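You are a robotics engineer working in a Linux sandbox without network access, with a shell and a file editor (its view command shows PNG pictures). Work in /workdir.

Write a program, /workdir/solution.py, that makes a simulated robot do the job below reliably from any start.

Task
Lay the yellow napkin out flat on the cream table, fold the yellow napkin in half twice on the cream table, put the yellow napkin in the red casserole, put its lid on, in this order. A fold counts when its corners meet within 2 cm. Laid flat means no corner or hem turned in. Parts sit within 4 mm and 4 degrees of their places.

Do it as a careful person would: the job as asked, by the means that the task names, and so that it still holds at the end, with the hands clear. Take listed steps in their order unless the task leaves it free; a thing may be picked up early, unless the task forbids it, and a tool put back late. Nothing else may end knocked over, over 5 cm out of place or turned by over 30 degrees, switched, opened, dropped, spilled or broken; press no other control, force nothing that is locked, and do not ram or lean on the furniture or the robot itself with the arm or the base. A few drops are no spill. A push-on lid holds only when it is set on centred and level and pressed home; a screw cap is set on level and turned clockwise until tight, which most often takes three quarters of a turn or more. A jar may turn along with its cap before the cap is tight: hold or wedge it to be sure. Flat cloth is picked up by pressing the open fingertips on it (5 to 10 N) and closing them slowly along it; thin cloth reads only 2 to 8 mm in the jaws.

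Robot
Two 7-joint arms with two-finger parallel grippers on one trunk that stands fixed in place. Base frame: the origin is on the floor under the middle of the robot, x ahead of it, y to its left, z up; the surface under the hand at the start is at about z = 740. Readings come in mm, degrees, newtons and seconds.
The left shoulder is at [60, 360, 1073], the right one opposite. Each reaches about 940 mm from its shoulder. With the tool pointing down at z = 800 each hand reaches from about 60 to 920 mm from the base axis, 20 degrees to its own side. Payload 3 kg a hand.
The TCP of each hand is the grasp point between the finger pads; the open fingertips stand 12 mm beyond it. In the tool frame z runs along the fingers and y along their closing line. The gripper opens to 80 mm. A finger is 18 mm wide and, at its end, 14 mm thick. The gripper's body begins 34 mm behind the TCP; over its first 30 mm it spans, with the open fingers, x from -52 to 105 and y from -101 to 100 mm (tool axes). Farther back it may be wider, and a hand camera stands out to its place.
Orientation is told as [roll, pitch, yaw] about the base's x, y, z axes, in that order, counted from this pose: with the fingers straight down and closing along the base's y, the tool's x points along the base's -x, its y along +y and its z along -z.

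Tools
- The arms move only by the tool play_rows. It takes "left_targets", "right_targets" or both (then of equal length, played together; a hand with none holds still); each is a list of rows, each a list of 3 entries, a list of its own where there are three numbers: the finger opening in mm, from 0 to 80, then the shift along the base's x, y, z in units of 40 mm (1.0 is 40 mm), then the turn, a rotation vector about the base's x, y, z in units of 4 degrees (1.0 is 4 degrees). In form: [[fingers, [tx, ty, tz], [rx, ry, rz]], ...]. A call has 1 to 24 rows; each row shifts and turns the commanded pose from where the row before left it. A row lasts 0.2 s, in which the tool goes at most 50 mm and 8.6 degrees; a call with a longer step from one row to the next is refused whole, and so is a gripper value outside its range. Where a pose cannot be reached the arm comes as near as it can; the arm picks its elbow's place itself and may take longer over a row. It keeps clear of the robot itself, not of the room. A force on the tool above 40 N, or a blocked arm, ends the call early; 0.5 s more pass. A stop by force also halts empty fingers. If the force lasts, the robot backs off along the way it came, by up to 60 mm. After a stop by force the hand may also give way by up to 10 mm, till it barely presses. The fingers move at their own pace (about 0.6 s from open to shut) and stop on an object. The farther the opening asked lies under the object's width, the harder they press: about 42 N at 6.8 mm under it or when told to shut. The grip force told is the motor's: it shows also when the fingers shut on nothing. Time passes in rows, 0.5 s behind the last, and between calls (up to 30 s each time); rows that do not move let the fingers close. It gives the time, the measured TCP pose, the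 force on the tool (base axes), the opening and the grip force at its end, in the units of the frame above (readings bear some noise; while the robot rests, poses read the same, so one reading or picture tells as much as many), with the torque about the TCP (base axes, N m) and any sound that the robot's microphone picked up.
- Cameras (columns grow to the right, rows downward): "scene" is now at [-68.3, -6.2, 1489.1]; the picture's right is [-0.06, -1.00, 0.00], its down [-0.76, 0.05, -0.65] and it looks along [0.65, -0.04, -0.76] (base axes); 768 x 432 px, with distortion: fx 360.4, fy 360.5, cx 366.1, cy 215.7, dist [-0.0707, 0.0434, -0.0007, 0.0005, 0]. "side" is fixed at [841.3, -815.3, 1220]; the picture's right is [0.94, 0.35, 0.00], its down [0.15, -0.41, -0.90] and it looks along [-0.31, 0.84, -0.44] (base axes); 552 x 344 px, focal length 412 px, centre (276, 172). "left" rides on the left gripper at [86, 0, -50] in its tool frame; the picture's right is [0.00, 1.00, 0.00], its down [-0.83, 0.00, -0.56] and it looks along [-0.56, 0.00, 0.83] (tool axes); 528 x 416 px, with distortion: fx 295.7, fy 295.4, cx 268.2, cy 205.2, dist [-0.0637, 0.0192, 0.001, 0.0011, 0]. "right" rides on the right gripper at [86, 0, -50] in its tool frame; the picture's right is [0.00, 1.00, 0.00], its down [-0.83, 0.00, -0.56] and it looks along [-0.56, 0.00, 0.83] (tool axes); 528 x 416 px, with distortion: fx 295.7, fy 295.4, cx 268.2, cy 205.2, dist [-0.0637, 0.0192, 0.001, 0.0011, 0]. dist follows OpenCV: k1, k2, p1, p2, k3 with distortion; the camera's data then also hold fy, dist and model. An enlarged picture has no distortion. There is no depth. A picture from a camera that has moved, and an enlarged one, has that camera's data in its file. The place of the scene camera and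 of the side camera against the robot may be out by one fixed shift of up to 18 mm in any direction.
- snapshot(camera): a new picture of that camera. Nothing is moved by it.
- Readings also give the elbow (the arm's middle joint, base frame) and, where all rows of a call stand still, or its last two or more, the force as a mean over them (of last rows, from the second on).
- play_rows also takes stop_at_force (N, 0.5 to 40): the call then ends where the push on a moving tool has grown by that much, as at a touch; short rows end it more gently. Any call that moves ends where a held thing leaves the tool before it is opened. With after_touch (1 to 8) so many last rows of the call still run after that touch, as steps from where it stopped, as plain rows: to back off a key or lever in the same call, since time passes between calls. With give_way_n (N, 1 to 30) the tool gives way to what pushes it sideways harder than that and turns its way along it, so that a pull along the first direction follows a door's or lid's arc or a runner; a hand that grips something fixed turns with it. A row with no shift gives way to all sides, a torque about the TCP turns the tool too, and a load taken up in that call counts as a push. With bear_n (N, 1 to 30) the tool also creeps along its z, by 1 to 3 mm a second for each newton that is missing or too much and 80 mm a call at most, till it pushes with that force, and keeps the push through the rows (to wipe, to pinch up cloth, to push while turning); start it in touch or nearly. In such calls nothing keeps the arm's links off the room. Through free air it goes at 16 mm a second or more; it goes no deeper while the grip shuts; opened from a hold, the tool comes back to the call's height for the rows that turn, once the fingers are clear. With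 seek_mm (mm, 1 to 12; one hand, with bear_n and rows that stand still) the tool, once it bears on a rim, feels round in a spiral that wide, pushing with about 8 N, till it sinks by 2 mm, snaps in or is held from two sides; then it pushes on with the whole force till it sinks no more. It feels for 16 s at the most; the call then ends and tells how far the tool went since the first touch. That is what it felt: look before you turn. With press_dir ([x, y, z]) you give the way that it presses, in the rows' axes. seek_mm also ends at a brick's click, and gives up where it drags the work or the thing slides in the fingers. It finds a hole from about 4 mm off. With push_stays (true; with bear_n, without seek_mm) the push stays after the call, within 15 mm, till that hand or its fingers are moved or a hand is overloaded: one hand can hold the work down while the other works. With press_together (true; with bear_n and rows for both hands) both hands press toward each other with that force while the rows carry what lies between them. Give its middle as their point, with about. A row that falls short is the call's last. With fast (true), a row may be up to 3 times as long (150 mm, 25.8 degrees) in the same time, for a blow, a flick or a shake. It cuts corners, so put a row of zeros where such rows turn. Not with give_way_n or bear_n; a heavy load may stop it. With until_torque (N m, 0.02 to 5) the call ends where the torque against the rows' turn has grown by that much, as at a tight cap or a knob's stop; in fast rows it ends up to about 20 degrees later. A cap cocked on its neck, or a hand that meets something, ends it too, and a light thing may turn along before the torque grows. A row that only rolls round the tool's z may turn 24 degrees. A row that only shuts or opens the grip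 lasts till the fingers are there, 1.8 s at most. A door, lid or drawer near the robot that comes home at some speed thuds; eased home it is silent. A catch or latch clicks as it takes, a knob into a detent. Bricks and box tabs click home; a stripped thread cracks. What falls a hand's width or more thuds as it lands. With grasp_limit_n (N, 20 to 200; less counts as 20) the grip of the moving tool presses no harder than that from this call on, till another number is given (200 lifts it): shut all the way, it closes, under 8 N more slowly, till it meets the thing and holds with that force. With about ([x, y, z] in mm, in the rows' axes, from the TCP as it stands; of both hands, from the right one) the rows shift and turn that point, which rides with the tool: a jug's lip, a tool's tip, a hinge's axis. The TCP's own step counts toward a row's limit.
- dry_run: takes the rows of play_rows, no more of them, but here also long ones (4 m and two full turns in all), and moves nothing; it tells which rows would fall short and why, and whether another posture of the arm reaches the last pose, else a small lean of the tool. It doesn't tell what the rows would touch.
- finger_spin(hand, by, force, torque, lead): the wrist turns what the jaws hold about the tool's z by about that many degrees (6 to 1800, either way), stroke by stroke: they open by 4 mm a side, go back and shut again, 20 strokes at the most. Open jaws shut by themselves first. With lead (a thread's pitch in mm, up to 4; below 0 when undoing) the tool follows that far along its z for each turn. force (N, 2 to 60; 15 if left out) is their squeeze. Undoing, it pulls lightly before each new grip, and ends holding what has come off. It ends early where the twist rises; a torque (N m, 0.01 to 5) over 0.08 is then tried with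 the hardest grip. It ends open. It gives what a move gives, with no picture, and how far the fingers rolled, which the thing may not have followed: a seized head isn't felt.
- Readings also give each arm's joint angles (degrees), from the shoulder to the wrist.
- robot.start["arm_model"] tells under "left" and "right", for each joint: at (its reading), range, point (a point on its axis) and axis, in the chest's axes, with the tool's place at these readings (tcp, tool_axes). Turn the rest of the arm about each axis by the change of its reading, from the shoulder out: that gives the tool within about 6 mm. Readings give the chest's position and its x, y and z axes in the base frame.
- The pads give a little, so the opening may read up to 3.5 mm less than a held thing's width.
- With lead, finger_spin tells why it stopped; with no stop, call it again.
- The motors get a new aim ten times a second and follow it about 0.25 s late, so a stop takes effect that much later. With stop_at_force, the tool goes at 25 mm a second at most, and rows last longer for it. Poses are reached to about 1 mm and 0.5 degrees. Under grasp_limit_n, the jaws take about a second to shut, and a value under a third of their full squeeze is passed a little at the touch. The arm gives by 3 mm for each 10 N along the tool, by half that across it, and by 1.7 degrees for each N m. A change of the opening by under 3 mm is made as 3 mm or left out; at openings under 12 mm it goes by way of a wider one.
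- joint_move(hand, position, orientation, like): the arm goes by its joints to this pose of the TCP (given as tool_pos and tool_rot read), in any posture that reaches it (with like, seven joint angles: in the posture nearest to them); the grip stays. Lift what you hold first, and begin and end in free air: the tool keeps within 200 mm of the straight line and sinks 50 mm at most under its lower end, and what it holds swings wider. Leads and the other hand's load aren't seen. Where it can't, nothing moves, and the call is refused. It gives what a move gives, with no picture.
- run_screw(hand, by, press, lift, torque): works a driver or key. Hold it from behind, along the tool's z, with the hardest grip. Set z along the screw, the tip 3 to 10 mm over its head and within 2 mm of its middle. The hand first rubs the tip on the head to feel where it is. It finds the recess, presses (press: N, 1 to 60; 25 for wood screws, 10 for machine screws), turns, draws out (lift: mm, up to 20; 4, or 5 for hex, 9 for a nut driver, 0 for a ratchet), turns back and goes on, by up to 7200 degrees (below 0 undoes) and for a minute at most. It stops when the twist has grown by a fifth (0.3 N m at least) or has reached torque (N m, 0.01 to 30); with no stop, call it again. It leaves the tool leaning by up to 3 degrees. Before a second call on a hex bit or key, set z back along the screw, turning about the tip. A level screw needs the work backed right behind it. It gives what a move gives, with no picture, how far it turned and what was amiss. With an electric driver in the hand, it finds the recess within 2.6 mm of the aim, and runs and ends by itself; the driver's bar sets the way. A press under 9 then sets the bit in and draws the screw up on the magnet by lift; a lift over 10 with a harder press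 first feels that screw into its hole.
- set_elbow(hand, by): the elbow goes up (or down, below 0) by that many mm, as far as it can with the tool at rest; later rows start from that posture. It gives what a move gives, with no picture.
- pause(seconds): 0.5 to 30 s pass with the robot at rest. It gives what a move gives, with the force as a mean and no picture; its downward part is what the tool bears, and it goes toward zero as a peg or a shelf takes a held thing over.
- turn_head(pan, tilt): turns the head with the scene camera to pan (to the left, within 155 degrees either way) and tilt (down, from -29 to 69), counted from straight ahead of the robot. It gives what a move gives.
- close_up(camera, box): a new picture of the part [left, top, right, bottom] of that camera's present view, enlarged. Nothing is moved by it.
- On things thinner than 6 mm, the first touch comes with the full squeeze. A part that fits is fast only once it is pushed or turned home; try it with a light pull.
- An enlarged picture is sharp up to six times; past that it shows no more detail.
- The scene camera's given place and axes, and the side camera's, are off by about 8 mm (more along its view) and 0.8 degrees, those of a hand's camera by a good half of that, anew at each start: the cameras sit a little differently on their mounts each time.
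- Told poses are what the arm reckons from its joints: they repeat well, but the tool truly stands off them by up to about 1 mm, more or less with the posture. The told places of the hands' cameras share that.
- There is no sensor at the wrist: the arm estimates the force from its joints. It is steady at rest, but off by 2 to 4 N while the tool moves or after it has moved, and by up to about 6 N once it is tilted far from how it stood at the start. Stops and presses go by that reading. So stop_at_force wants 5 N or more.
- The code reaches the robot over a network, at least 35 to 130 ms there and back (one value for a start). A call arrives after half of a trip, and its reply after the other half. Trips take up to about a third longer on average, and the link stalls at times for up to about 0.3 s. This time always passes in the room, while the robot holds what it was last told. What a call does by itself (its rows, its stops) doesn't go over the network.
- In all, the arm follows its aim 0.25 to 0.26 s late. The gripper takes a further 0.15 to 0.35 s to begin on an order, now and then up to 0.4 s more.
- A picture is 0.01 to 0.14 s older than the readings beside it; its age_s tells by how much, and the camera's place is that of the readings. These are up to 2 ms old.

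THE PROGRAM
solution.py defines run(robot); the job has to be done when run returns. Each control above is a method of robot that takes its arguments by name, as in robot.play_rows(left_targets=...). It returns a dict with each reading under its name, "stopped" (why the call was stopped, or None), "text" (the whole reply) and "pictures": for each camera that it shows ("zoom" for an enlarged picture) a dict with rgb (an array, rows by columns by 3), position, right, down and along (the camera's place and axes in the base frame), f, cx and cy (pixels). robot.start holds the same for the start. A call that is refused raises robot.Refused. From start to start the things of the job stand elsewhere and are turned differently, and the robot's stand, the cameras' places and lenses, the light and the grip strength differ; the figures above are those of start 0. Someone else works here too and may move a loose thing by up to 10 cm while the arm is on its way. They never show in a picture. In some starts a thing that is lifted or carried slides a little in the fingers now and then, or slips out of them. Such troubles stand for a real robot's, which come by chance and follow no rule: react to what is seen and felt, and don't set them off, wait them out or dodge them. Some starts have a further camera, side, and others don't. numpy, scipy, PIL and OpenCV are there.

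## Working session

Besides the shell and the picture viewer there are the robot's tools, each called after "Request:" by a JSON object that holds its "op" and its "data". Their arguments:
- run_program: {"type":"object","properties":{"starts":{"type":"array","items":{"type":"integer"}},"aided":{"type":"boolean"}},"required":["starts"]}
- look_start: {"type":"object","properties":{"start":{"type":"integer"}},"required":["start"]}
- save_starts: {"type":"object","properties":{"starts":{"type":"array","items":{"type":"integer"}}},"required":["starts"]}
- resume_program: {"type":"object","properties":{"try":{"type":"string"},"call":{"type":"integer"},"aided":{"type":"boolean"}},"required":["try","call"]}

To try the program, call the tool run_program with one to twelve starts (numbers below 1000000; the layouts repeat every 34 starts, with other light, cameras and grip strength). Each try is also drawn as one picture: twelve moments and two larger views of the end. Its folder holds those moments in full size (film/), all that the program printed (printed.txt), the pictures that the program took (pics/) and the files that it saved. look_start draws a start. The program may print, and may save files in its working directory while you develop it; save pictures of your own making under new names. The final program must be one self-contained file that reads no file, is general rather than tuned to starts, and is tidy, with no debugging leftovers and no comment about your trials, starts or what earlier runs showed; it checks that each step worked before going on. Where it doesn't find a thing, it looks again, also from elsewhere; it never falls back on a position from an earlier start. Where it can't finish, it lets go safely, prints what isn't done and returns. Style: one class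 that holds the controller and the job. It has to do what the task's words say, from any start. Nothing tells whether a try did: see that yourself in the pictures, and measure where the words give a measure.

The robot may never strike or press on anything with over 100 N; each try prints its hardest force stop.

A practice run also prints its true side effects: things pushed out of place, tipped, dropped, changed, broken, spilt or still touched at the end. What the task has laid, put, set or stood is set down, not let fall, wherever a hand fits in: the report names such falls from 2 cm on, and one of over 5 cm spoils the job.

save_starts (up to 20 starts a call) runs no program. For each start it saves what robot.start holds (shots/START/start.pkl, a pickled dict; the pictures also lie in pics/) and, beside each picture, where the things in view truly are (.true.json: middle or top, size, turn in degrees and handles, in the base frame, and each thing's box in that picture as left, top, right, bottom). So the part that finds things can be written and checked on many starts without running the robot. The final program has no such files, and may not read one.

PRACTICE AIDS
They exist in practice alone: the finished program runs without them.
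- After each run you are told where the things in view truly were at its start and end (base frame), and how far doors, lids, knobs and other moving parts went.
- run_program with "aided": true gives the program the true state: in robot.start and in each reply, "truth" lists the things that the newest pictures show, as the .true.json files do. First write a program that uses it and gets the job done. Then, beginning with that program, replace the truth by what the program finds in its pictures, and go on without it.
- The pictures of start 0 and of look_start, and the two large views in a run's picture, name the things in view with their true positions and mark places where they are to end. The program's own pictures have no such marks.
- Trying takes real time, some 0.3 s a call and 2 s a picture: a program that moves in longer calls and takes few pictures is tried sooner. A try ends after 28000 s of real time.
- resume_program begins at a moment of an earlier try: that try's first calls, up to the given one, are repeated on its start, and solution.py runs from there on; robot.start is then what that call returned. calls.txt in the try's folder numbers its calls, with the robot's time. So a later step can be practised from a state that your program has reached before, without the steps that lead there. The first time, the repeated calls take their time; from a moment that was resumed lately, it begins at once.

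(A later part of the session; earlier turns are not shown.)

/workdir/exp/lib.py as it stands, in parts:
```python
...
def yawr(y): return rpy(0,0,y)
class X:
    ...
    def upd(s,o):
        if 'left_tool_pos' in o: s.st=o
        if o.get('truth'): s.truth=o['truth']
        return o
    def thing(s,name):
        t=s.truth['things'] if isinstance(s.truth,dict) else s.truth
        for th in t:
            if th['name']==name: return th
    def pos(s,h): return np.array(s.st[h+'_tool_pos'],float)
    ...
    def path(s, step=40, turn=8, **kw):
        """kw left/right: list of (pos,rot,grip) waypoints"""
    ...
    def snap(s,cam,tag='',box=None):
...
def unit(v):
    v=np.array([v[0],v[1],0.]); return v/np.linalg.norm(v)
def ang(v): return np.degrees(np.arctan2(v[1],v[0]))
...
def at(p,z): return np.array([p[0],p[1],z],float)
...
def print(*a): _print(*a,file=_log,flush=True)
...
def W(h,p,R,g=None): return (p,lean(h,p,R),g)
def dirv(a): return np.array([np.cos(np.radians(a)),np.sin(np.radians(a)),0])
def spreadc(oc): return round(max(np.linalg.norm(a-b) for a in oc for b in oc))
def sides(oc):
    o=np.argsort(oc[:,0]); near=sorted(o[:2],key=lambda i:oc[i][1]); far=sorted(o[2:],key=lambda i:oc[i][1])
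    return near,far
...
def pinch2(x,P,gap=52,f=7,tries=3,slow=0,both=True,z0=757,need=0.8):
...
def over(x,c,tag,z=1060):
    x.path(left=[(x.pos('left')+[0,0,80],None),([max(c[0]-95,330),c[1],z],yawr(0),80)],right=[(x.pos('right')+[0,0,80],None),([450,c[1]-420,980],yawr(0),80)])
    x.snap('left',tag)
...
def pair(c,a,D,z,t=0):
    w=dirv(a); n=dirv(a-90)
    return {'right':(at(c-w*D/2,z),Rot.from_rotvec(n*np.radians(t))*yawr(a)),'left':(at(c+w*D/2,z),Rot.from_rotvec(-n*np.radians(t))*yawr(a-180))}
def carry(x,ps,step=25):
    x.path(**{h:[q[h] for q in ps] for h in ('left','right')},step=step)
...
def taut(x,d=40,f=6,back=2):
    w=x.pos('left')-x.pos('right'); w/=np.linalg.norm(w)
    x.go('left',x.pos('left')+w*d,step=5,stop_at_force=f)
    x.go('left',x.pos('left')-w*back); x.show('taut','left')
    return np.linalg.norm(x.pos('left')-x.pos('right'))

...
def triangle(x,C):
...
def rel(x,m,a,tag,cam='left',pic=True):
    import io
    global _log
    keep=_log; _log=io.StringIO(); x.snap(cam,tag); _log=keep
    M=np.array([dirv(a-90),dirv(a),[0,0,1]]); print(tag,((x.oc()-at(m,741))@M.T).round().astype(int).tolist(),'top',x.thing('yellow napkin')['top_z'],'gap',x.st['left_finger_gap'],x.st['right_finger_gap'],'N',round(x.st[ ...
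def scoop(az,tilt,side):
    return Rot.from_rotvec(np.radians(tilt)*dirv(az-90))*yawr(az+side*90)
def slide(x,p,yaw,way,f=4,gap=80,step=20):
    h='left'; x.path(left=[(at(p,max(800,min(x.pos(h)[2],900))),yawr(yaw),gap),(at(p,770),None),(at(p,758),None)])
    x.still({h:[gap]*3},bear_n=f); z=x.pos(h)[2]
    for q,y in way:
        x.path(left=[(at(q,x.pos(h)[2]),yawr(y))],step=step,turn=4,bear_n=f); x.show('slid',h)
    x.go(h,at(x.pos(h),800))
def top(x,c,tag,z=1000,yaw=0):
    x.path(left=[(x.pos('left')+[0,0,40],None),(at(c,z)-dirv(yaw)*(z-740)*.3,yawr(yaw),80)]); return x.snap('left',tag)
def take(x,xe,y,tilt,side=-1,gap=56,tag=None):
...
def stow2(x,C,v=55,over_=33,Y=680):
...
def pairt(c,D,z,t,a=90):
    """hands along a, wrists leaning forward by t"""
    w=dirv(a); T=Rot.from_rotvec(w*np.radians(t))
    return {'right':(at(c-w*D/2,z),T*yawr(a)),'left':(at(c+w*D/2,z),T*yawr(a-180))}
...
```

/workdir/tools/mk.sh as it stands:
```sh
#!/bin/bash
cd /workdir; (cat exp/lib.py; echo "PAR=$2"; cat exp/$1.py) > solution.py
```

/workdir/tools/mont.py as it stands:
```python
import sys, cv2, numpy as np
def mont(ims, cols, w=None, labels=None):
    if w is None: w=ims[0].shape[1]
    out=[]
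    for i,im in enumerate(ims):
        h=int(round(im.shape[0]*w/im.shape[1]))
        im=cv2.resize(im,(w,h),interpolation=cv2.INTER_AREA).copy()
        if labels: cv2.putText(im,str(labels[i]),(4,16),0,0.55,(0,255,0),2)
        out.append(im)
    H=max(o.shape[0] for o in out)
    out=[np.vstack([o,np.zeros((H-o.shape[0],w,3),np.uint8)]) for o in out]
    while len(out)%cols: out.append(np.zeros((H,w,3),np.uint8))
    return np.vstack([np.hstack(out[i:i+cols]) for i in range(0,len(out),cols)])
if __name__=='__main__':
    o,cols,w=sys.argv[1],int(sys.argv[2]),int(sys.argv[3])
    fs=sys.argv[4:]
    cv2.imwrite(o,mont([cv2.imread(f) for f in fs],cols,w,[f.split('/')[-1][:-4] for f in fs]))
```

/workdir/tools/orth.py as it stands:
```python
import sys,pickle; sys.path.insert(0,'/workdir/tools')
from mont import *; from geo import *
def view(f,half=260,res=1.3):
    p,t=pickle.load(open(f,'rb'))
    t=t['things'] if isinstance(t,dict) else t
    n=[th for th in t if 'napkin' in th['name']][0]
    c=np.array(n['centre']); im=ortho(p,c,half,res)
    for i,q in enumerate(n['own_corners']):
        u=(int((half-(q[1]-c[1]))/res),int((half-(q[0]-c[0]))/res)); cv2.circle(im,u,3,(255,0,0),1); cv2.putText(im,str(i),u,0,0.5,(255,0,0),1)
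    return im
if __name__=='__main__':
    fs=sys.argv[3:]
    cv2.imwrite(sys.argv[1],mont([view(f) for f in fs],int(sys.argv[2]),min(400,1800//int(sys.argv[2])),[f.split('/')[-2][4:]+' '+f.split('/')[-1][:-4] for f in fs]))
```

```bash
cd /workdir; cat >> exp/lib.py <<'EOF'
def tiltr(t): return Rot.from_rotvec(np.radians([0,t,0]))
def spread2(x,C):
    xe=C[0]-160; oc=x.oc(); i=0 if oc[0][0]>oc[2][0] else 2
    e=unit(oc[i]-oc[1]); n=np.array([e[1],-e[0],0])
    p=oc[i]-e*20-n*40
    pinch2(x,{'left':(p,yawr(ang(e)-180))},gap=54,f=6)
    y0=C[1]+240; D=215; Rl=yawr(-90); Rr=yawr(45)
    x.path(left=[(at(p,850),None),([420,y0+D,1050],Rl)],right=[(x.pos('right')+[0,0,90],None),W('right',[420,y0,1050],Rr)],step=30)
    taut(x,50); D=x.pos('left')[1]-x.pos('right')[1]
    P=lambda X,z,t:{'left':([xe+X,y0+D,z],tiltr(t)*Rl),'right':W('right',[xe+X,y0,z],Rr)}
    carry(x,[P(310,1030,0)]); x.upd(x.r.pause(seconds=1)); x.snap('left','e_'); zt=1030-(x.oc()[:,2].min()-741); print('zt',zt,np.sort(x.oc()[:,2])[:2])
    carry(x,[P(300,zt+10,0),P(220,zt-15,0),P(40,810,25),P(-20,785,30)])
    x.path(**{h:[(None,None,50),(None,None,50),(x.pos(h)+[-10,0,20],None),(x.pos(h)+[10,0,110],None)] for h in ('left','right')},step=20)
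    x.path(left=[([xe+130,y0+D,920],yawr(-90))],right=[([400,y0-150,980],yawr(0),80)])
    x.snap('left','e_'); c=x.oc().mean(0); far=np.sort(x.oc()[:,0])[2:].mean()
    slide(x,[far-90,c[1]],-90,[([xe+225,c[1],0],-90)])
    over(x,[xe+170,c[1]],'flat')
def fold1(x,C,inset=25,gap=56):
    xe=C[0]-160; oc=x.oc(); near,far=sides(oc)
    A=(oc[near[0]]+oc[far[0]])/2; B=(oc[near[1]]+oc[far[1]])/2; a=ang(B-A); c=(A+B)/2; D=np.linalg.norm((B-A)[:2])-2*inset
    pinch2(x,pair(c,a,D,0),gap=gap,f=6)
    P=lambda X,z,t: pairt(np.array([X,C[1]+355,0]),D,z,t)
    carry(x,[pair(c,a,D,850),pair(c,a,D,935),P(xe+130,935,10)]); D=taut(x,25,5,3)
    carry(x,[P(xe-15,935,35),P(xe-15,830,35),P(xe+50,815,35),P(xe+130,785,30),P(xe+200,764,20)])
    x.path(**{h:[(None,None,24),(None,None,24),(x.pos(h)+[25,0,10],None),(x.pos(h)+[35,0,50],None)] for h in ('left','right')},step=15)
    over(x,[xe+140,C[1]+355],'fold1'); oc=x.oc(); print('FOLD1',[(oc[i]-oc[j]).round().tolist() for i,j in zip(near,far)])
def fold2e(x,C,v=62,over_=33,tilt=75,t2=30,zr=762):
    xe=C[0]-160; Y=680; oc=x.oc(); o=np.argsort(oc[:,1]); A=oc[o[:2]].mean(0); B=oc[o[2:]].mean(0); a=ang(B-A); m=(A+B)/2+dirv(a-90)*68
    slide(x,m,a-180,[([xe+230,Y-40,0],-30),([xe+190,Y,0],0),([xe-over_+145,Y,0],0)] if 0 else [([xe+250,Y-90,0],-35),([xe+190,Y,0],0),([xe-over_+145,Y,0],0)])
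    top(x,[xe+120,Y],'strip',yaw=-45); O=np.array([xe,Y-60,0]); rel(x,O,90,'e_')
    oc=x.oc(); near=np.argsort(oc[:,0])[:2]; far=np.argsort(oc[:,0])[2:]; B=oc[near].mean(0)
    F=oc[far].mean(0); a=ang(F-B); print('strip angle',round(a,1),'over',round(xe-B[0]))
    if abs(a)>3 or abs(xe-B[0]-over_)>4:
        m=(F+B)/2+dirv(a+90)*68; slide(x,m,a-90,[([xe-over_+np.linalg.norm(F-B)/2,Y,0],-90)])
        top(x,[xe+120,Y],'e_',yaw=-45); oc=x.oc(); B=oc[near].mean(0); F=oc[far].mean(0); print('strip angle',round(ang(F-B),1),'over',round(xe-B[0]))
    take(x,xe,B[1]+v,tilt,tag=lambda t: rel(x,O,90,'e_') if t=='shut' else 0); g=x.pos('left')
    x0=xe-5; x1=F[0]-(over_-5)-8; xf=(x0+x1)/2; L=(x1-x0)/2
    way=[]
    for k in range(1,9):
        t=np.pi*k/8; R=scoop(0,tilt-(tilt+t2)*k/8,-1)
        way.append((np.array([xf-L*np.cos(t),g[1]+(F[1]-B[1])*k/8,742+(zr-742)*k/8+L*.8*np.sin(t)])-12*R.apply([0,0,-1]),R))
    x.path(left=way,step=20)
    x.path(left=[(None,None,16),(None,None,16),(x.pos('left')+[40,0,5],None),(x.pos('left')+[45,0,60],None)],step=12)
    top(x,[xf+70,Y],'fold2',900,yaw=-45); rel(x,O,90,'e_'); print('FOLD2',spreadc(x.oc()))
EOF
cat > exp/e31.py <<'EOF'
def run(robot):
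    x=X(robot); C=np.array(x.thing('red casserole')['centre'])
    try:
        triangle(x,C); spread2(x,C); fold1(x,C); fold2e(x,C); stow2(x,C)
    except Exception as e: print('EXC',repr(e))
EOF
tools/mk.sh e31 0
```

```text
(no output)
```

Request:
{"op": "run_program", "data": {"starts": [0,2,4,6,9,19], "aided": true}}

```text
start 0: the program ran to its end; ended at 106 s after 57 calls; force stops 1, the hardest at 40 N; side effects: none; picture: runs/051_start0/film.png
truly, at the start (base frame, mm): yellow napkin middle [601.0, -295.0, 746.0], its own corners [[530.0, -298.0, 741.0], [427.0, -397.0, 742.0], [607.0, -229.0, 748.0], [794.0, -228.0, 749.0]], 53% lying open; cream table top [647.0, 345.0, 740.0], turned -90.0 degrees; hot box top [415.0, -20.0, 748.0], turned -90.0 degrees; red casserole lid middle [736.0, 67.0, 763.0], turned 24.0 degrees; red casserole middle [415.0, -20.0, 775.0], turned -90.0 degrees
truly, at the end (base frame, mm): yellow napkin middle [328.0, 341.0, 729.0], its own corners [[464.0, 203.0, 741.0], [237.0, 196.0, 669.0], [233.0, 471.0, 657.0], [459.0, 494.0, 741.0]], 77% lying open; cream table top [647.0, 345.0, 740.0], turned -90.0 degrees; hot box top [415.0, -20.0, 748.0], turned -90.0 degrees; red casserole lid middle [736.0, 67.0, 763.0], turned 24.0 degrees; red casserole middle [415.0, -20.0, 775.0], turned -90.0 degrees

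start 2: the program ran to its end; ended at 172 s after 97 calls; force stops 2, the hardest at 40 N; side effects: none; picture: runs/051_start2/film.png
truly, at the start (base frame, mm): yellow napkin middle [682.0, -289.0, 746.0], its own corners [[610.0, -296.0, 741.0], [518.0, -404.0, 743.0], [688.0, -223.0, 748.0], [869.0, -205.0, 749.0]], 54% lying open; cream table top [647.0, 345.0, 740.0], turned -90.0 degrees; hot box top [415.0, -20.0, 748.0], turned -90.0 degrees; red casserole lid middle [730.0, 27.0, 763.0], turned 17.0 degrees; red casserole middle [415.0, -20.0, 775.0], turned -90.0 degrees
truly, at the end (base frame, mm): yellow napkin middle [324.0, 613.0, 738.0], its own corners [[395.0, 505.0, 741.0], [361.0, 442.0, 741.0], [243.0, 624.0, 634.0], [234.0, 746.0, 737.0]], 54% lying open; cream table top [647.0, 345.0, 740.0], turned -90.0 degrees; hot box top [415.0, -20.0, 748.0], turned -90.0 degrees; red casserole lid middle [730.0, 27.0, 763.0], turned 17.0 degrees; red casserole middle [415.0, -20.0, 775.0], turned -90.0 degrees

start 4: the program ran to its end; ended at 175 s after 96 calls; force stops 1, the hardest at 40 N; side effects: none; picture: runs/051_start4/film.png
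truly, at the start (base frame, mm): yellow napkin middle [685.0, -290.0, 745.0], its own corners [[603.0, -281.0, 741.0], [506.0, -381.0, 743.0], [699.0, -228.0, 743.0], [880.0, -236.0, 755.0]], 53% lying open; cream table top [647.0, 345.0, 740.0], turned -90.0 degrees; hot box top [415.0, -20.0, 748.0], turned -90.0 degrees; red casserole lid middle [742.0, 46.0, 763.0], turned -30.0 degrees; red casserole middle [415.0, -20.0, 775.0], turned -90.0 degrees
truly, at the end (base frame, mm): yellow napkin middle [367.0, 671.0, 740.0], its own corners [[507.0, 651.0, 741.0], [519.0, 575.0, 741.0], [233.0, 556.0, 726.0], [229.0, 668.0, 714.0]], 65% lying open; cream table top [647.0, 345.0, 740.0], turned -90.0 degrees; hot box top [415.0, -20.0, 748.0], turned -90.0 degrees; red casserole lid middle [742.0, 46.0, 763.0], turned -30.0 degrees; red casserole middle [415.0, -20.0, 775.0], turned -90.0 degrees

start 6: the program ran to its end; ended at 184 s after 96 calls; force stops 0; side effects: none; picture: runs/051_start6/film.png
truly, at the start (base frame, mm): yellow napkin middle [674.0, -274.0, 746.0], its own corners [[599.0, -276.0, 741.0], [495.0, -367.0, 745.0], [691.0, -209.0, 753.0], [870.0, -220.0, 750.0]], 51% lying open; cream table top [647.0, 345.0, 740.0], turned -90.0 degrees; hot box top [415.0, -20.0, 748.0], turned -90.0 degrees; red casserole lid middle [753.0, 4.0, 763.0], turned -112.0 degrees; red casserole middle [415.0, -20.0, 775.0], turned -90.0 degrees
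truly, at the end (base frame, mm): yellow napkin middle [369.0, 667.0, 742.0], its own corners [[513.0, 663.0, 741.0], [517.0, 565.0, 741.0], [229.0, 556.0, 725.0], [230.0, 664.0, 723.0]], 66% lying open; cream table top [647.0, 345.0, 740.0], turned -90.0 degrees; hot box top [415.0, -20.0, 748.0], turned -90.0 degrees; red casserole lid middle [753.0, 4.0, 763.0], turned -112.0 degrees; red casserole middle [415.0, -20.0, 775.0], turned -90.0 degrees

start 9: the program ran to its end; ended at 99 s after 52 calls; force stops 0; side effects: none; picture: runs/051_start9/film.png
truly, at the start (base frame, mm): yellow napkin middle [649.0, -285.0, 746.0], its own corners [[574.0, -272.0, 741.0], [458.0, -346.0, 743.0], [669.0, -223.0, 750.0], [851.0, -261.0, 750.0]], 53% lying open; cream table top [647.0, 345.0, 740.0], turned -90.0 degrees; hot box top [415.0, -20.0, 748.0], turned -90.0 degrees; red casserole lid middle [769.0, 87.0, 763.0], turned 63.0 degrees; red casserole middle [415.0, -20.0, 775.0], turned -90.0 degrees
truly, at the end (base frame, mm): yellow napkin middle [384.0, 349.0, 741.0], its own corners [[534.0, 216.0, 741.0], [250.0, 199.0, 740.0], [226.0, 472.0, 740.0], [518.0, 505.0, 741.0]], 98% lying open; cream table top [647.0, 345.0, 740.0], turned -90.0 degrees; hot box top [415.0, -20.0, 748.0], turned -90.0 degrees; red casserole lid middle [769.0, 87.0, 763.0], turned 63.0 degrees; red casserole middle [415.0, -20.0, 775.0], turned -90.0 degrees

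start 19: the program ran to its end; ended at 189 s after 99 calls; force stops 0; side effects: none; picture: runs/051_start19/film.png
truly, at the start (base frame, mm): yellow napkin middle [650.0, -206.0, 746.0], its own corners [[580.0, -203.0, 741.0], [462.0, -276.0, 741.0], [662.0, -143.0, 743.0], [852.0, -167.0, 749.0]], 54% lying open; cream table top [647.0, 445.0, 740.0], turned -90.0 degrees; hot box top [415.0, 80.0, 748.0], turned -90.0 degrees; red casserole lid middle [795.0, 153.0, 763.0], turned 128.0 degrees; red casserole middle [415.0, 80.0, 775.0], turned -90.0 degrees
truly, at the end (base frame, mm): yellow napkin middle [303.0, 646.0, 740.0], its own corners [[285.0, 481.0, 741.0], [285.0, 487.0, 742.0], [222.0, 764.0, 697.0], [223.0, 761.0, 695.0]], 50% lying open; cream table top [647.0, 445.0, 740.0], turned -90.0 degrees; hot box top [415.0, 80.0, 748.0], turned -90.0 degrees; red casserole lid middle [795.0, 153.0, 763.0], turned 128.0 degrees; red casserole middle [415.0, 80.0, 775.0], turned -90.0 degrees
```

```bash
cd /workdir; for d in runs/051_*; do echo == $d; grep -E "flat|FOLD|spread|EXC|STOP|NOTE|strip a|zt" $d/log.txt | cut -c1-150; done; python3 tools/orth.py view/m0.png 6 $(for t in flat fold1 strip fold2 in; do for d in $(ls -d runs/051_start* | sort -V); do ls $d/*_${t}_left.pkl; done; done 2>/dev/null)
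```

```text
== runs/051_start0
STOP stopped in row 9 (left hand): the force on the tool changed by as much as was asked; the commanded pose now lies on the row's line, as far along 
zt 997.0 [774. 787.]
STOP stopped in row 6 (left hand): the arm was blocked (arm near the other arm); the commanded pose is now the measured one
NOTE left hand out of reach, approached as far as the arm can: row 1 (row 1: the arm would meet the other arm; short by 22.0 mm and 0.0 degrees)
NOTE left hand out of reach, approached as far as the arm can: row 3 (row 3: the arm would meet the other arm; short by 18.0 mm and 7.0 degrees)
  snap 5 flat left [[465, 201, 741], [236, 196, 670], [232, 469, 659], [461, 490, 741]] top 747.0 open 0.78
NOTE right hand out of reach, approached as far as the arm can: row 1 (row 1: the arm would meet the other arm; short by 22.0 mm and 8.0 degrees)
NOTE right hand out of reach, approached as far as the arm can: row 1 (row 1: the arm would meet the other arm; short by 29.0 mm and 8.0 degrees)
NOTE right hand out of reach, approached as far as the arm can: row 3 (row 3: the arm would meet the other arm; short by 15.0 mm and 4.0 degrees)
NOTE right hand out of reach, approached as far as the arm can: row 1 (row 1: the arm would meet the other arm; short by 25.0 mm and 7.0 degrees)
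NOTE right hand out of reach, approached as far as the arm can: row 1 (row 1: the arm would meet the other arm; short by 26.0 mm and 7.0 degrees)
NOTE right hand out of reach, approached as far as the arm can: row 1 (row 1: the arm would meet the other arm; short by 15.0 mm and 4.0 degrees)
NOTE right hand out of reach, approached as far as the arm can: row 1 (row 1: the arm would meet the other arm; short by 25.0 mm and 7.0 degrees)
NOTE right hand out of reach, approached as far as the arm can: row 1 (row 1: the arm would meet the other arm; short by 26.0 mm and 7.0 degrees)
STOP stopped in row 3 (right hand): the force on the tool passed its limit at 40 N (the readings are from after the stop) (hand on the other arm); the
EXC Fail('pinch')
== runs/051_start19
STOP stopped in row 10 (left hand): the force on the tool changed by as much as was asked; the commanded pose now lies on the row's line, as far along
zt 1006.0 [765. 778.]
NOTE right hand out of reach, approached as far as the arm can: row 19 (row 19: the arm would meet the robot's body; short by 4.0 mm and 0.0 degrees)
NOTE right hand out of reach, approached as far as the arm can: row 3 (row 3: the arm would meet the robot's body; short by 8.0 mm and 0.0 degrees)
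  snap 5 flat left [[549, 314, 741], [258, 309, 741], [245, 588, 741], [540, 605, 741]] top 755.0 open 0.97
NOTE right hand out of reach, approached as far as the arm can: row 20 (row 20: the arm is stretched; short by 22.0 mm and 3.0 degrees)
NOTE right hand out of reach, approached as far as the arm can: row 3 (row 3: the arm is stretched; short by 12.0 mm and 0.0 degrees)
FOLD1 [[3.0, 7.0, 1.0], [3.0, 3.0, 2.0]]
strip angle -0.2 over 26
strip angle -0.3 over 22
NOTE left hand out of reach, approached as far as the arm can: row 13 (row 13: joint 1, 7 at its end (1 is at the shoulder); short by 8.0 mm and 4.0 d
NOTE left hand out of reach, approached as far as the arm can: row 2 (row 2: joint 1, 7 at its end (1 is at the shoulder); short by 6.0 mm and 2.0 deg
NOTE left hand out of reach, approached as far as the arm can: row 1 (row 1: joint 1, 7 at its end (1 is at the shoulder); short by 18.0 mm and 6.0 de
NOTE left hand out of reach, approached as far as the arm can: row 2 (row 2: joint 1, 7 at its end (1 is at the shoulder); short by 8.0 mm and 2.0 deg
NOTE left hand out of reach, approached as far as the arm can: row 1 (row 1: joint 1 at its end (1 is at the shoulder); short by 29.0 mm and 0.0 degre
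FOLD2 282
NOTE left hand out of reach, approached as far as the arm can: row 13 (row 13: joint 1 at its end (1 is at the shoulder); short by 14.0 mm and 7.0 deg
NOTE left hand out of reach, approached as far as the arm can: row 4 (row 4: joint 1, 7 at its end (1 is at the shoulder); short by 4.0 mm and 1.0 deg
NOTE left hand out of reach, approached as far as the arm can: row 1 (row 1: joint 1, 7 at its end (1 is at the shoulder); short by 17.0 mm and 6.0 de
NOTE left hand out of reach, approached as far as the arm can: row 2 (row 2: joint 1, 7 at its end (1 is at the shoulder); short by 12.0 mm and 0.0 de
NOTE left hand out of reach, approached as far as the arm can: row 1 (row 1: joint 1, 7 at its end (1 is at the shoulder); short by 22.0 mm and 0.0 de
NOTE left hand out of reach, approached as far as the arm can: row 1 (row 1: joint 1, 7 at its end (1 is at the shoulder); short by 8.0 mm and 0.0 deg
NOTE left hand out of reach, approached as far as the arm can: row 2 (row 2: joint 1, 7 at its end (1 is at the shoulder); short by 15.0 mm and 0.0 de
NOTE left hand out of reach, approached as far as the arm can: row 12 (row 12: joint 4, 6 at its end (1 is at the shoulder); short by 13.0 mm and 1.0 
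NOTE left hand out of reach, approached as far as the arm can: row 1 (row 1: joint 4, 6 at its end (1 is at the shoulder); short by 10.0 mm and 0.0 de
NOTE left hand out of reach, approached as far as the arm can: row 1 (row 1: joint 4, 6 at its end (1 is at the shoulder); short by 10.0 mm and 0.0 de
NOTE left hand out of reach, approached as far as the arm can: row 1 (row 1: joint 4, 6, 7 at its end (1 is at the shoulder); short by 34.0 mm and 0.0
spread 293
== runs/051_start2
STOP stopped in row 9 (left hand): the force on the tool changed by as much as was asked; the commanded pose now lies on the row's line, as far along 
zt 992.0 [779. 793.]
STOP stopped in row 3 (left hand): the arm was blocked (arm near the other arm); the commanded pose is now the measured one
  snap 5 flat left [[429, 209, 741], [231, 195, 639], [237, 466, 611], [414, 495, 741]] top 748.0 open 0.62
NOTE left hand out of reach, approached as far as the arm can: row 14 (row 14: joint 4 at its end (1 is at the shoulder); short by 6.0 mm and 0.0 degr
STOP stopped in row 5 (left hand): the arm was blocked (arm near the other arm); the commanded pose is now the measured one
STOP stopped in row 4 (left hand): the force on the tool changed by as much as was asked; the commanded pose now lies on the row's line, as far along 
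FOLD1 [[-75.0, -12.0, 0.0], [-114.0, -19.0, 0.0]]
strip angle -3.9 over 7
strip angle -0.7 over 24
NOTE left hand out of reach, approached as far as the arm can: row 13 (row 13: joint 1 at its end (1 is at the shoulder); short by 14.0 mm and 7.0 deg
NOTE left hand out of reach, approached as far as the arm can: row 4 (row 4: joint 1, 7 at its end (1 is at the shoulder); short by 5.0 mm and 2.0 deg
NOTE left hand out of reach, approached as far as the arm can: row 1 (row 1: joint 1, 7 at its end (1 is at the shoulder); short by 16.0 mm and 6.0 de
NOTE left hand out of reach, approached as far as the arm can: row 2 (row 2: joint 1, 7 at its end (1 is at the shoulder); short by 19.0 mm and 3.0 de
NOTE left hand out of reach, approached as far as the arm can: row 1 (row 1: joint 1 at its end (1 is at the shoulder); short by 25.0 mm and 0.0 degre
FOLD2 308
NOTE left hand out of reach, approached as far as the arm can: row 12 (row 12: the arm would meet the robot's body; short by 10.0 mm and 5.0 degrees)
NOTE left hand out of reach, approached as far as the arm can: row 5 (row 5: joint 1 at its end (1 is at the shoulder); short by 4.0 mm and 1.0 degree
NOTE left hand out of reach, approached as far as the arm can: row 1 (row 1: joint 1 at its end (1 is at the shoulder); short by 19.0 mm and 7.0 degre
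NOTE left hand out of reach, approached as far as the arm can: row 2 (row 2: joint 1 at its end (1 is at the shoulder); short by 23.0 mm and 1.0 degre
NOTE left hand out of reach, approached as far as the arm can: row 1 (row 1: joint 1 at its end (1 is at the shoulder); short by 20.0 mm and 0.0 degre
NOTE left hand out of reach, approached as far as the arm can: row 2 (row 2: the arm would meet the robot's body; short by 14.0 mm and 0.0 degrees)
NOTE left hand out of reach, approached as far as the arm can: row 1 (row 1: the arm would meet the robot's body; short by 15.0 mm and 0.0 degrees)
STOP stopped in row 8 (left hand): the force on the tool passed its limit at 40 N (the readings are from after the stop); the commanded pose is now th
STOP stopped in row 8 (left hand): the force on the tool passed its limit at 40 N (the readings are from after the stop); the commanded pose is now th
NOTE left hand out of reach, approached as far as the arm can: row 2 (row 2: joint 4, 6 at its end (1 is at the shoulder); short by 29.0 mm and 5.0 de
spread 329
== runs/051_start4
STOP stopped in row 9 (left hand): the force on the tool changed by as much as was asked; the commanded pose now lies on the row's line, as far along 
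zt 991.0 [780. 800.]
STOP stopped in row 1 (right hand): the arm was blocked (forearm on the other arm); the commanded pose is now the measured one
  snap 5 flat left [[437, 211, 741], [231, 188, 649], [236, 461, 612], [413, 498, 741]] top 749.0 open 0.65
NOTE left hand out of reach, approached as far as the arm can: row 14 (row 14: joint 4 at its end (1 is at the shoulder); short by 6.0 mm and 0.0 degr
NOTE right hand out of reach, approached as far as the arm can: row 5 (row 5: the arm would meet the other arm; short by 11.0 mm and 0.0 degrees)
STOP stopped in row 5 (left hand): the force on the tool changed by as much as was asked; the commanded pose now lies on the row's line, as far along 
FOLD1 [[-77.0, -11.0, 0.0], [-115.0, -17.0, 0.0]]
strip angle 2.8 over 21
strip angle 0.2 over 24
NOTE left hand out of reach, approached as far as the arm can: row 13 (row 13: joint 1 at its end (1 is at the shoulder); short by 14.0 mm and 7.0 deg
NOTE left hand out of reach, approached as far as the arm can: row 5 (row 5: joint 1, 7 at its end (1 is at the shoulder); short by 4.0 mm and 2.0 deg
NOTE left hand out of reach, approached as far as the arm can: row 1 (row 1: joint 1, 7 at its end (1 is at the shoulder); short by 16.0 mm and 6.0 de
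NOTE left hand out of reach, approached as far as the arm can: row 2 (row 2: joint 1, 7 at its end (1 is at the shoulder); short by 17.0 mm and 3.0 de
NOTE left hand out of reach, approached as far as the arm can: row 1 (row 1: joint 1, 7 at its end (1 is at the shoulder); short by 17.0 mm and 0.0 de
FOLD2 305
NOTE left hand out of reach, approached as far as the arm can: row 13 (row 13: joint 6, 7 at its end (1 is at the shoulder); short by 2.0 mm and 4.0 d
NOTE left hand out of reach, approached as far as the arm can: row 1 (row 1: joint 6, 7 at its end (1 is at the shoulder); short by 2.0 mm and 1.0 deg
NOTE left hand out of reach, approached as far as the arm can: row 1 (row 1: joint 6, 7 at its end (1 is at the shoulder); short by 2.0 mm and 3.0 deg
NOTE left hand out of reach, approached as far as the arm can: row 1 (row 1: joint 6, 7 at its end (1 is at the shoulder); short by 1.0 mm and 3.0 deg
NOTE left hand out of reach, approached as far as the arm can: row 2 (row 2: joint 6, 7 at its end (1 is at the shoulder); short by 5.0 mm and 2.0 deg
NOTE left hand out of reach, approached as far as the arm can: row 1 (row 1: joint 6, 7 at its end (1 is at the shoulder); short by 6.0 mm and 6.0 deg
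NOTE left hand out of reach, approached as far as the arm can: row 13 (row 13: joint 5, 7 at its end (1 is at the shoulder); short by 4.0 mm and 3.0 d
NOTE left hand out of reach, approached as far as the arm can: row 1 (row 1: joint 5, 7 at its end (1 is at the shoulder); short by 10.0 mm and 7.0 de
NOTE left hand out of reach, approached as far as the arm can: row 12 (row 12: the arm would meet the other arm; short by 23.0 mm and 0.0 degrees)
NOTE left hand out of reach, approached as far as the arm can: row 5 (row 5: the arm would meet the other arm; short by 12.0 mm and 0.0 degrees)
STOP stopped in row 5 (left hand): the force on the tool passed its limit at 40 N (the readings are from after the stop); the commanded pose is now th
NOTE left hand out of reach, approached as far as the arm can: row 4 (row 4: the arm would meet the other arm; short by 5.0 mm and 8.0 degrees)
spread 306
== runs/051_start6
STOP stopped in row 9 (left hand): the force on the tool changed by as much as was asked; the commanded pose now lies on the row's line, as far along 
zt 990.0 [781. 800.]
NOTE left hand out of reach, approached as far as the arm can: row 3 (row 3: the arm would meet the robot's body; short by 15.0 mm and 0.0 degrees)
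  snap 5 flat left [[428, 211, 741], [232, 200, 637], [233, 470, 612], [415, 497, 741]] top 748.0 open 0.63
NOTE left hand out of reach, approached as far as the arm can: row 14 (row 14: joint 4 at its end (1 is at the shoulder); short by 6.0 mm and 0.0 degr
STOP stopped in row 6 (left hand): the arm was blocked (arm near the other arm); the commanded pose is now the measured one
STOP stopped in row 5 (left hand): the force on the tool changed by as much as was asked; the commanded pose now lies on the row's line, as far along 
FOLD1 [[-101.0, -12.0, 0.0], [-113.0, -11.0, 0.0]]
strip angle 6.6 over 8
strip angle 0.8 over 26
NOTE left hand out of reach, approached as far as the arm can: row 13 (row 13: joint 1 at its end (1 is at the shoulder); short by 14.0 mm and 7.0 deg
NOTE left hand out of reach, approached as far as the arm can: row 4 (row 4: joint 1, 7 at its end (1 is at the shoulder); short by 5.0 mm and 2.0 deg
NOTE left hand out of reach, approached as far as the arm can: row 1 (row 1: joint 1, 7 at its end (1 is at the shoulder); short by 18.0 mm and 6.0 de
NOTE left hand out of reach, approached as far as the arm can: row 2 (row 2: joint 1, 7 at its end (1 is at the shoulder); short by 19.0 mm and 4.0 de
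NOTE left hand out of reach, approached as far as the arm can: row 1 (row 1: joint 1 at its end (1 is at the shoulder); short by 26.0 mm and 0.0 degre
FOLD2 304
NOTE left hand out of reach, approached as far as the arm can: row 10 (row 10: joint 1 at its end (1 is at the shoulder); short by 1.0 mm and 8.0 degr
NOTE left hand out of reach, approached as far as the arm can: row 12 (row 12: joint 2, 7 at its end (1 is at the shoulder); short by 12.0 mm and 5.0 
NOTE left hand out of reach, approached as far as the arm can: row 2 (row 2: joint 2, 7 at its end (1 is at the shoulder); short by 8.0 mm and 3.0 deg
NOTE left hand out of reach, approached as far as the arm can: row 1 (row 1: joint 2, 7 at its end (1 is at the shoulder); short by 10.0 mm and 3.0 de
NOTE left hand out of reach, approached as far as the arm can: row 13 (row 13: the arm would meet the other arm; short by 8.0 mm and 0.0 degrees)
NOTE left hand out of reach, approached as far as the arm can: row 1 (row 1: the arm would meet the other arm; short by 14.0 mm and 0.0 degrees)
NOTE left hand out of reach, approached as far as the arm can: row 3 (row 3: the arm would meet the other arm; short by 12.0 mm and 0.0 degrees)
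NOTE left hand out of reach, approached as far as the arm can: row 1 (row 1: the arm would meet the other arm; short by 8.0 mm and 0.0 degrees)
NOTE left hand out of reach, approached as far as the arm can: row 1 (row 1: the arm would meet the other arm; short by 40.0 mm and 0.0 degrees)
spread 304
== runs/051_start9
STOP stopped in row 9 (left hand): the force on the tool changed by as much as was asked; the commanded pose now lies on the row's line, as far along 
zt 991.0 [780. 796.]
NOTE left hand out of reach, approached as far as the arm can: row 7 (row 7: the arm would meet the robot's body; short by 15.0 mm and 0.0 degrees)
NOTE left hand out of reach, approached as far as the arm can: row 1 (row 1: the arm would meet the other arm; short by 22.0 mm and 0.0 degrees)
NOTE left hand out of reach, approached as far as the arm can: row 4 (row 4: the arm would meet the other arm; short by 21.0 mm and 7.0 degrees)
  snap 5 flat left [[534, 216, 741], [250, 199, 740], [226, 472, 740], [518, 505, 741]] top 751.0 open 0.98
NOTE right hand out of reach, approached as far as the arm can: row 1 (row 1: the arm would meet the other arm; short by 22.0 mm and 8.0 degrees)
NOTE right hand out of reach, approached as far as the arm can: row 1 (row 1: the arm would meet the other arm; short by 25.0 mm and 7.0 degrees)
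NOTE right hand out of reach, approached as far as the arm can: row 1 (row 1: the arm would meet the other arm; short by 9.0 mm and 3.0 degrees)
NOTE right hand out of reach, approached as far as the arm can: row 1 (row 1: the arm would meet the other arm; short by 11.0 mm and 3.0 degrees)
NOTE right hand out of reach, approached as far as the arm can: row 1 (row 1: the arm would meet the other arm; short by 29.0 mm and 8.0 degrees)
NOTE right hand out of reach, approached as far as the arm can: row 1 (row 1: the arm would meet the other arm; short by 11.0 mm and 3.0 degrees)
NOTE right hand out of reach, approached as far as the arm can: row 1 (row 1: the arm would meet the other arm; short by 24.0 mm and 7.0 degrees)
NOTE right hand out of reach, approached as far as the arm can: row 1 (row 1: the arm would meet the other arm; short by 27.0 mm and 8.0 degrees)
NOTE right hand out of reach, approached as far as the arm can: row 1 (row 1: the arm would meet the other arm; short by 14.0 mm and 4.0 degrees)
NOTE right hand out of reach, approached as far as the arm can: row 1 (row 1: the arm would meet the other arm; short by 23.0 mm and 7.0 degrees)
EXC Fail('pinch')
```

```bash
cd /workdir; ls runs/051_start0/film; python3 - <<'EOF'
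import pickle,numpy as np
s=pickle.load(open('shots/0/start.pkl','rb'))
m=s['arm_model']
for h in ('left','right'):
    print(h,{k:v for k,v in m[h].items() if k!='joints'})
    for j in m[h].get('joints',[]): print('  ',j)
EOF
```

```text
00_0s.png
01_12s.png
02_18s.png
03_31s.png
04_36s.png
05_54s.png
06_59s.png
07_73s.png
08_79s.png
09_90s.png
10_96s.png
11_106s.png
left {'at': [10.2, 7.69, 4.63, 111.78, -0.66, 60.51, 15.15], 'range': [[-164.0, 164.0], [-99.0, 99.0], [-164.0, 164.0], [6.0, 174.0], [-164.0, 164.0], [-33.0, 179.0], [-209.0, 119.0]], 'point': [[60.0, 360.0, 0.0], [60.0, 360.0, 0.0], [101.6, 352.5, 313.2], [180.6, 331.5, 302.2], [542.8, 234.6, 185.2], [542.8, 234.6, 185.2], [627.9, 211.5, 78.3]], 'axis': [[0.0, 0.0, -1.0], [0.1771, 0.9842, 0.0], [-0.1317, 0.0237, -0.991], [0.2552, 0.9668, -0.0108], [-0.8406, 0.2274, 0.4915], [0.2607, 0.9654, -0.0008], [-0.0006, 0.001, 1.0]], 'slides': [False, False, False, False, False, False, False], 'tcp': [627.9, 211.4, -21.7], 'tool_axes': [[-1.0, -0.0007, -0.0006], [-0.0007, 1.0, -0.001], [0.0006, -0.001, -1.0]]}
right {'at': [5.41, -8.36, 4.19, 130.32, 0.73, 57.98, 9.3], 'range': [[-164.0, 164.0], [-99.0, 99.0], [-164.0, 164.0], [6.0, 174.0], [-164.0, 164.0], [-33.0, 179.0], [-209.0, 119.0]], 'point': [[60.0, -360.0, 0.0], [60.0, -360.0, 0.0], [14.3, -364.3, 312.6], [94.7, -350.7, 324.6], [459.3, -290.7, 191.2], [459.3, -290.7, 191.2], [546.2, -276.7, 84.2]], 'axis': [[0.0, 0.0, 1.0], [-0.0942, 0.9955, 0.0], [-0.1447, -0.0137, 0.9894], [-0.166, 0.9861, -0.0106], [0.8373, 0.1353, -0.5297], [-0.1594, 0.9872, 0.0001], [0.0005, 0.0002, -1.0]], 'slides': [False, False, False, False, False, False, False], 'tcp': [546.2, -276.6, -15.8], 'tool_axes': [[-1.0, 0.0022, -0.0005], [0.0022, 1.0, 0.0002], [0.0005, 0.0002, -1.0]]}
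```

View /workdir/runs/051_start0/film.png

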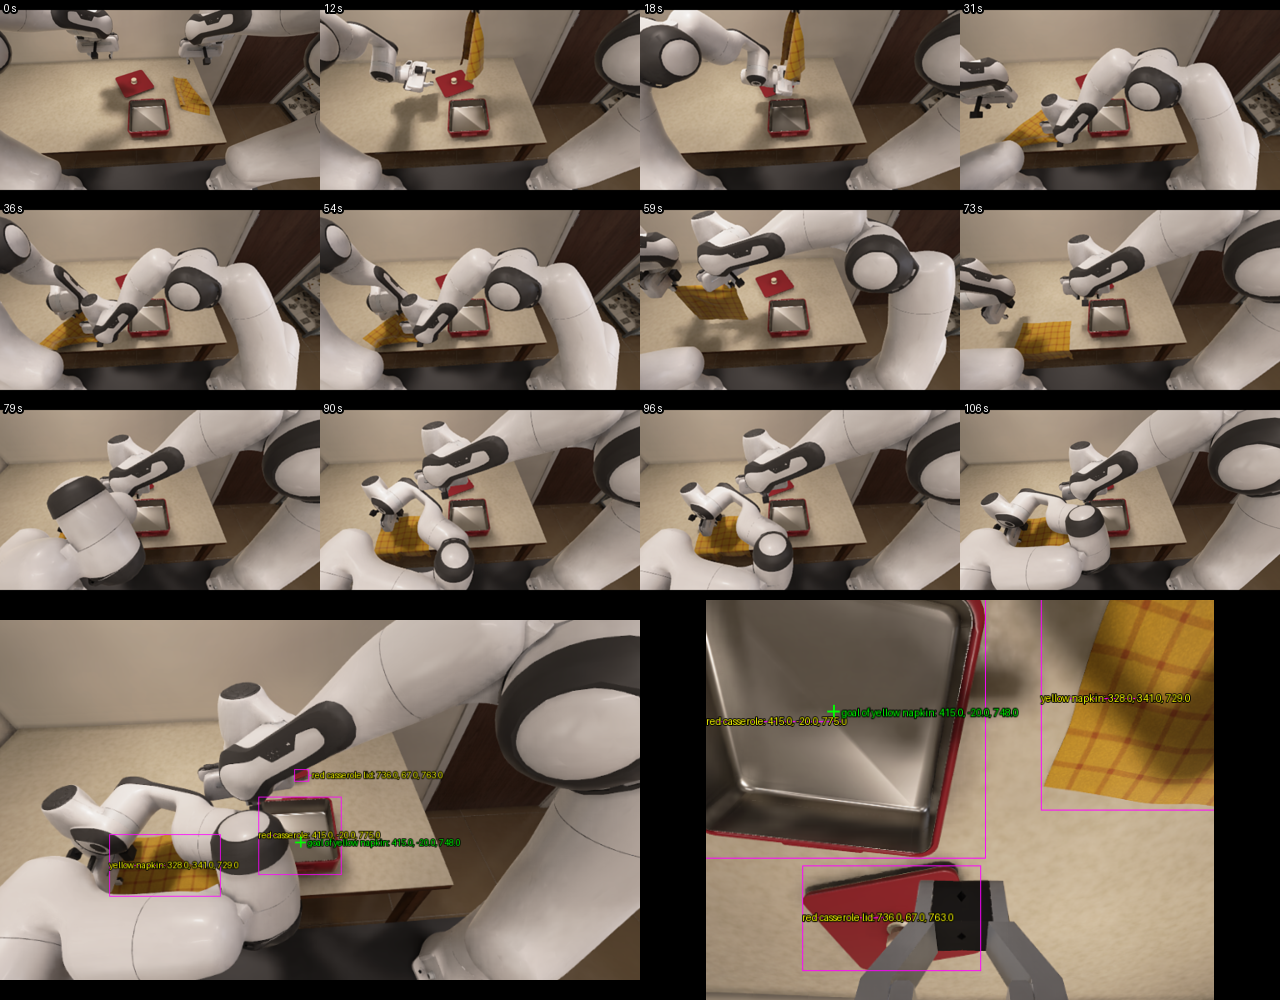

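```bash
cd /workdir; cat > tools/kin.py <<'EOF'
import pickle,numpy as np
from scipy.spatial.transform import Rotation as Rot
from scipy.optimize import least_squares
np.set_printoptions(precision=0, suppress=True, linewidth=200)
S=pickle.load(open('/workdir/shots/0/start.pkl','rb')); M=S['arm_model']; CH=np.array([0,0,1073.])
DOWN=np.diag([-1.,1,-1])
def fk(h,q):
    m=M[h]; R=np.eye(3); t=np.zeros(3); pts=[]
    for i in range(7):
        p=np.array(m['point'][i]); pts.append(R@p+t+CH)
        Q=Rot.from_rotvec(np.radians(q[i]-m['at'][i])*np.array(m['axis'][i])).as_matrix()
        t=R@(p-Q@p)+t; R=R@Q
    return R@np.array(m['tcp'])+t+CH, R@np.array(m['tool_axes']).T, pts
def ik(h,p,R,q0,w=0.02):
    T=R.as_matrix()@DOWN; lim=np.array(M[h]['range'])
    def f(q):
        a,B,_=fk(h,q); return np.r_[a-p,300*Rot.from_matrix(B@T.T).as_rotvec(),w*(q-q0),0.3*np.maximum(0,lim[:,0]+15-q),0.3*np.maximum(0,q-lim[:,1]+15)]
    r=least_squares(f,np.clip(q0,lim[:,0]+1,lim[:,1]-1),bounds=(lim[:,0],lim[:,1]))
    return r.x,np.linalg.norm(r.fun[:6]),np.minimum(r.x-lim[:,0],lim[:,1]-r.x),fk(h,r.x)[2][3]
def rpy(r,p,y): return Rot.from_euler('xyz',[r,p,y],degrees=True)
def yawr(y): return rpy(0,0,y)
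def tiltr(t): return Rot.from_rotvec(np.radians([0,t,0]))
def scoop(t,side=-1): return tiltr(-t)*yawr(side*90)
def track(h,way,q=None):
    q=np.array(M[h]['at']) if q is None else np.array(q,float)
    for p,R in way:
        q,e,mg,el=ik(h,np.array(p,float),R,q); print(np.array(p),R.as_euler('xyz',degrees=True),'q',q,'err %.0f'%e,'margin %.0f (j%d)'%(mg.min(),mg.argmin()+1),'elbow',el)
    return q
EOF
python3 - <<'EOF'
import sys; sys.path.insert(0,'/workdir/tools')
from kin import *
print('fold1 L'); L=yawr(-90)
track('left',[([450,515,756],L),([385,515,935],tiltr(15)*L),([235,515,935],tiltr(50)*L),([235,515,830],tiltr(50)*L),([305,515,815],tiltr(40)*L),([430,515,764],tiltr(20)*L)])
print('fold1 R'); R=yawr(90)
track('right',[([450,0,900],yawr(45)),([450,275,756],R),([385,275,935],tiltr(15)*R),([235,275,935],tiltr(50)*R),([235,275,830],tiltr(50)*R),([305,275,815],tiltr(40)*R),([430,275,764],tiltr(20)*R)])
print('scoop')
track('left',[([400,680,900],yawr(-45)),([345,680,900],L),([270,680,850],scoop(30)),([200,680,800],scoop(60)),([185,680,745],scoop(75)),([240,680,765],scoop(75)),([370,680,850],scoop(20)),([480,680,770],scoop(-30))])
track('left',[([400,680,900],yawr(45)),([345,680,900],yawr(90)),([270,680,850],scoop(30,1)),([200,680,800],scoop(60,1)),([185,680,745],scoop(75,1)),([240,680,765],scoop(75,1)),([370,680,850],scoop(20,1)),([480,680,770],scoop(-30,1))])
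EOF
```

```text
fold1 L
[450 515 756] [  0.   0. -90.] q [-45.  25.  16. 147. -36.  11. -85.] err 0 margin 27 (j4) elbow [ 220.  487. 1327.]
[385 515 935] [-15.   0. -90.] q [ -34.  -12.   11.  152.   -4.   54. -110.] err 0 margin 22 (j4) elbow [  79.  353. 1399.]
[235 515 935] [-50.   0. -90.] q [ -38.  -12.   12.  156.  -18.   82. -106.] err 0 margin 18 (j4) elbow [  83.  356. 1399.]
[235 515 830] [-50.   0. -90.] q [-38.   8.  10. 156. -24.  65. -97.] err 0 margin 18 (j4) elbow [ 167.  424. 1375.]
[305 515 815] [-40.   0. -90.] q [-37.  11.  12. 150. -21.  58. -97.] err 0 margin 24 (j4) elbow [ 183.  431. 1367.]
[430 515 764] [-20.   0. -90.] q [-36.  23.  13. 140. -21.  37. -94.] err 0 margin 34 (j4) elbow [ 232.  461. 1331.]
fold1 R
[450   0 900] [ 0.  0. 45.] q [ 23.  13.  20. 131.  -7.  37.   3.] err 0 margin 43 (j4) elbow [ 183. -278. 1364.]
[450 275 756] [ 0.  0. 90.] q [ 46.  62.  17.  71. -20.  50. -22.] err 0 margin 37 (j2) elbow [ 261. -114. 1151.]
[385 275 935] [15.  0. 90.] q [ 40.  46.  28.  75.  -7.  70. -25.] err 0 margin 53 (j2) elbow [ 246. -152. 1242.]
[235 275 935] [50.  0. 90.] q [ 33.  50.  42.  82.  15.  77. -28.] err 0 margin 49 (j2) elbow [ 267. -161. 1227.]
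[235 275 830] [50.  0. 90.] q [ 36.  60.  38.  81.  12.  71. -32.] err 0 margin 39 (j2) elbow [ 278. -140. 1176.]
[305 275 815] [40.  0. 90.] q [ 38.  61.  33.  74.   6.  71. -32.] err 0 margin 38 (j2) elbow [ 277. -135. 1166.]
[430 275 764] [20.  0. 90.] q [ 43.  69.  23.  58.  -5.  68. -33.] err 0 margin 30 (j2) elbow [ 273. -117. 1116.]
scoop
[400 680 900] [  0.   0. -45.] q [-23.   3. -20. 144.   2.  33. -90.] err 0 margin 30 (j4) elbow [ 138.  424. 1384.]
[345 680 900] [  0.   0. -90.] q [ -25.   -2.  -24.  151.   -2.   31. -137.] err 0 margin 23 (j4) elbow [ 102.  416. 1392.]
[270 680 850] [ 30.   0. -90.] q [  27.  -26.  -92.  164.   37.    3. -194.] err 0 margin 10 (j4) elbow [ -27.  498. 1356.]
[200 680 800] [ 60.   0. -90.] q [   3.  -67. -123.  162.  -19.   13. -194.] err 0 margin 12 (j4) elbow [-244.  443. 1157.]
[185 680 745] [ 75.   0. -90.] q [  -9.  -89. -136.  150.  -34.   31. -198.] err 0 margin 10 (j2) elbow [-262.  367. 1018.]
[240 680 765] [ 75.   0. -90.] q [   0.  -89. -134.  153.  -31.   19. -196.] err 0 margin 10 (j2) elbow [-257.  421. 1021.]
[370 680 850] [ 20.   0. -90.] q [  62.  -20. -117.  155.  -10.    4. -138.] err 0 margin 19 (j4) elbow [  57.  522. 1357.]
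[480 680 770] [-30.   0. -90.] q [ 118.  -44. -148.  107.  -40.   69.  -96.] err 0 margin 16 (j3) elbow [ 226.  579. 1250.]
[400 680 900] [ 0.  0. 45.] q [-19.   4. -24. 144.   3.  33.  -0.] err 0 margin 30 (j4) elbow [ 139.  423. 1384.]
[345 680 900] [ 0.  0. 90.] q [-24.  -2. -25. 151.  -2.  31.  43.] err 0 margin 23 (j4) elbow [ 102.  416. 1392.]
[270 680 850] [-30.   0.  90.] q [-29.   1. -29. 158.  81.  26. -44.] err 0 margin 16 (j4) elbow [ 108.  432. 1388.]
[200 680 800] [-60.   0.  90.] q [-55.  21. -32. 155.  91.  71. -82.] err 0 margin 19 (j4) elbow [ 126.  532. 1343.]
[185 680 745] [-75.   0.  90.] q [-70.  43. -25. 144.  91.  92. -93.] err 0 margin 30 (j4) elbow [ 119.  624. 1255.]
[240 680 765] [-75.   0.  90.] q [-65.  37. -21. 147.  97.  88. -90.] err 0 margin 27 (j4) elbow [ 138.  600. 1281.]
[370 680 850] [-20.   0.  90.] q [-30.   8. -12. 149.  64.  17. -13.] err 0 margin 25 (j4) elbow [ 159.  438. 1374.]
[480 680 770] [30.  0. 90.] q [  6.  48. -40. 109.  16.  59.  47.] err 0 margin 51 (j2) elbow [ 342.  386. 1236.]
```

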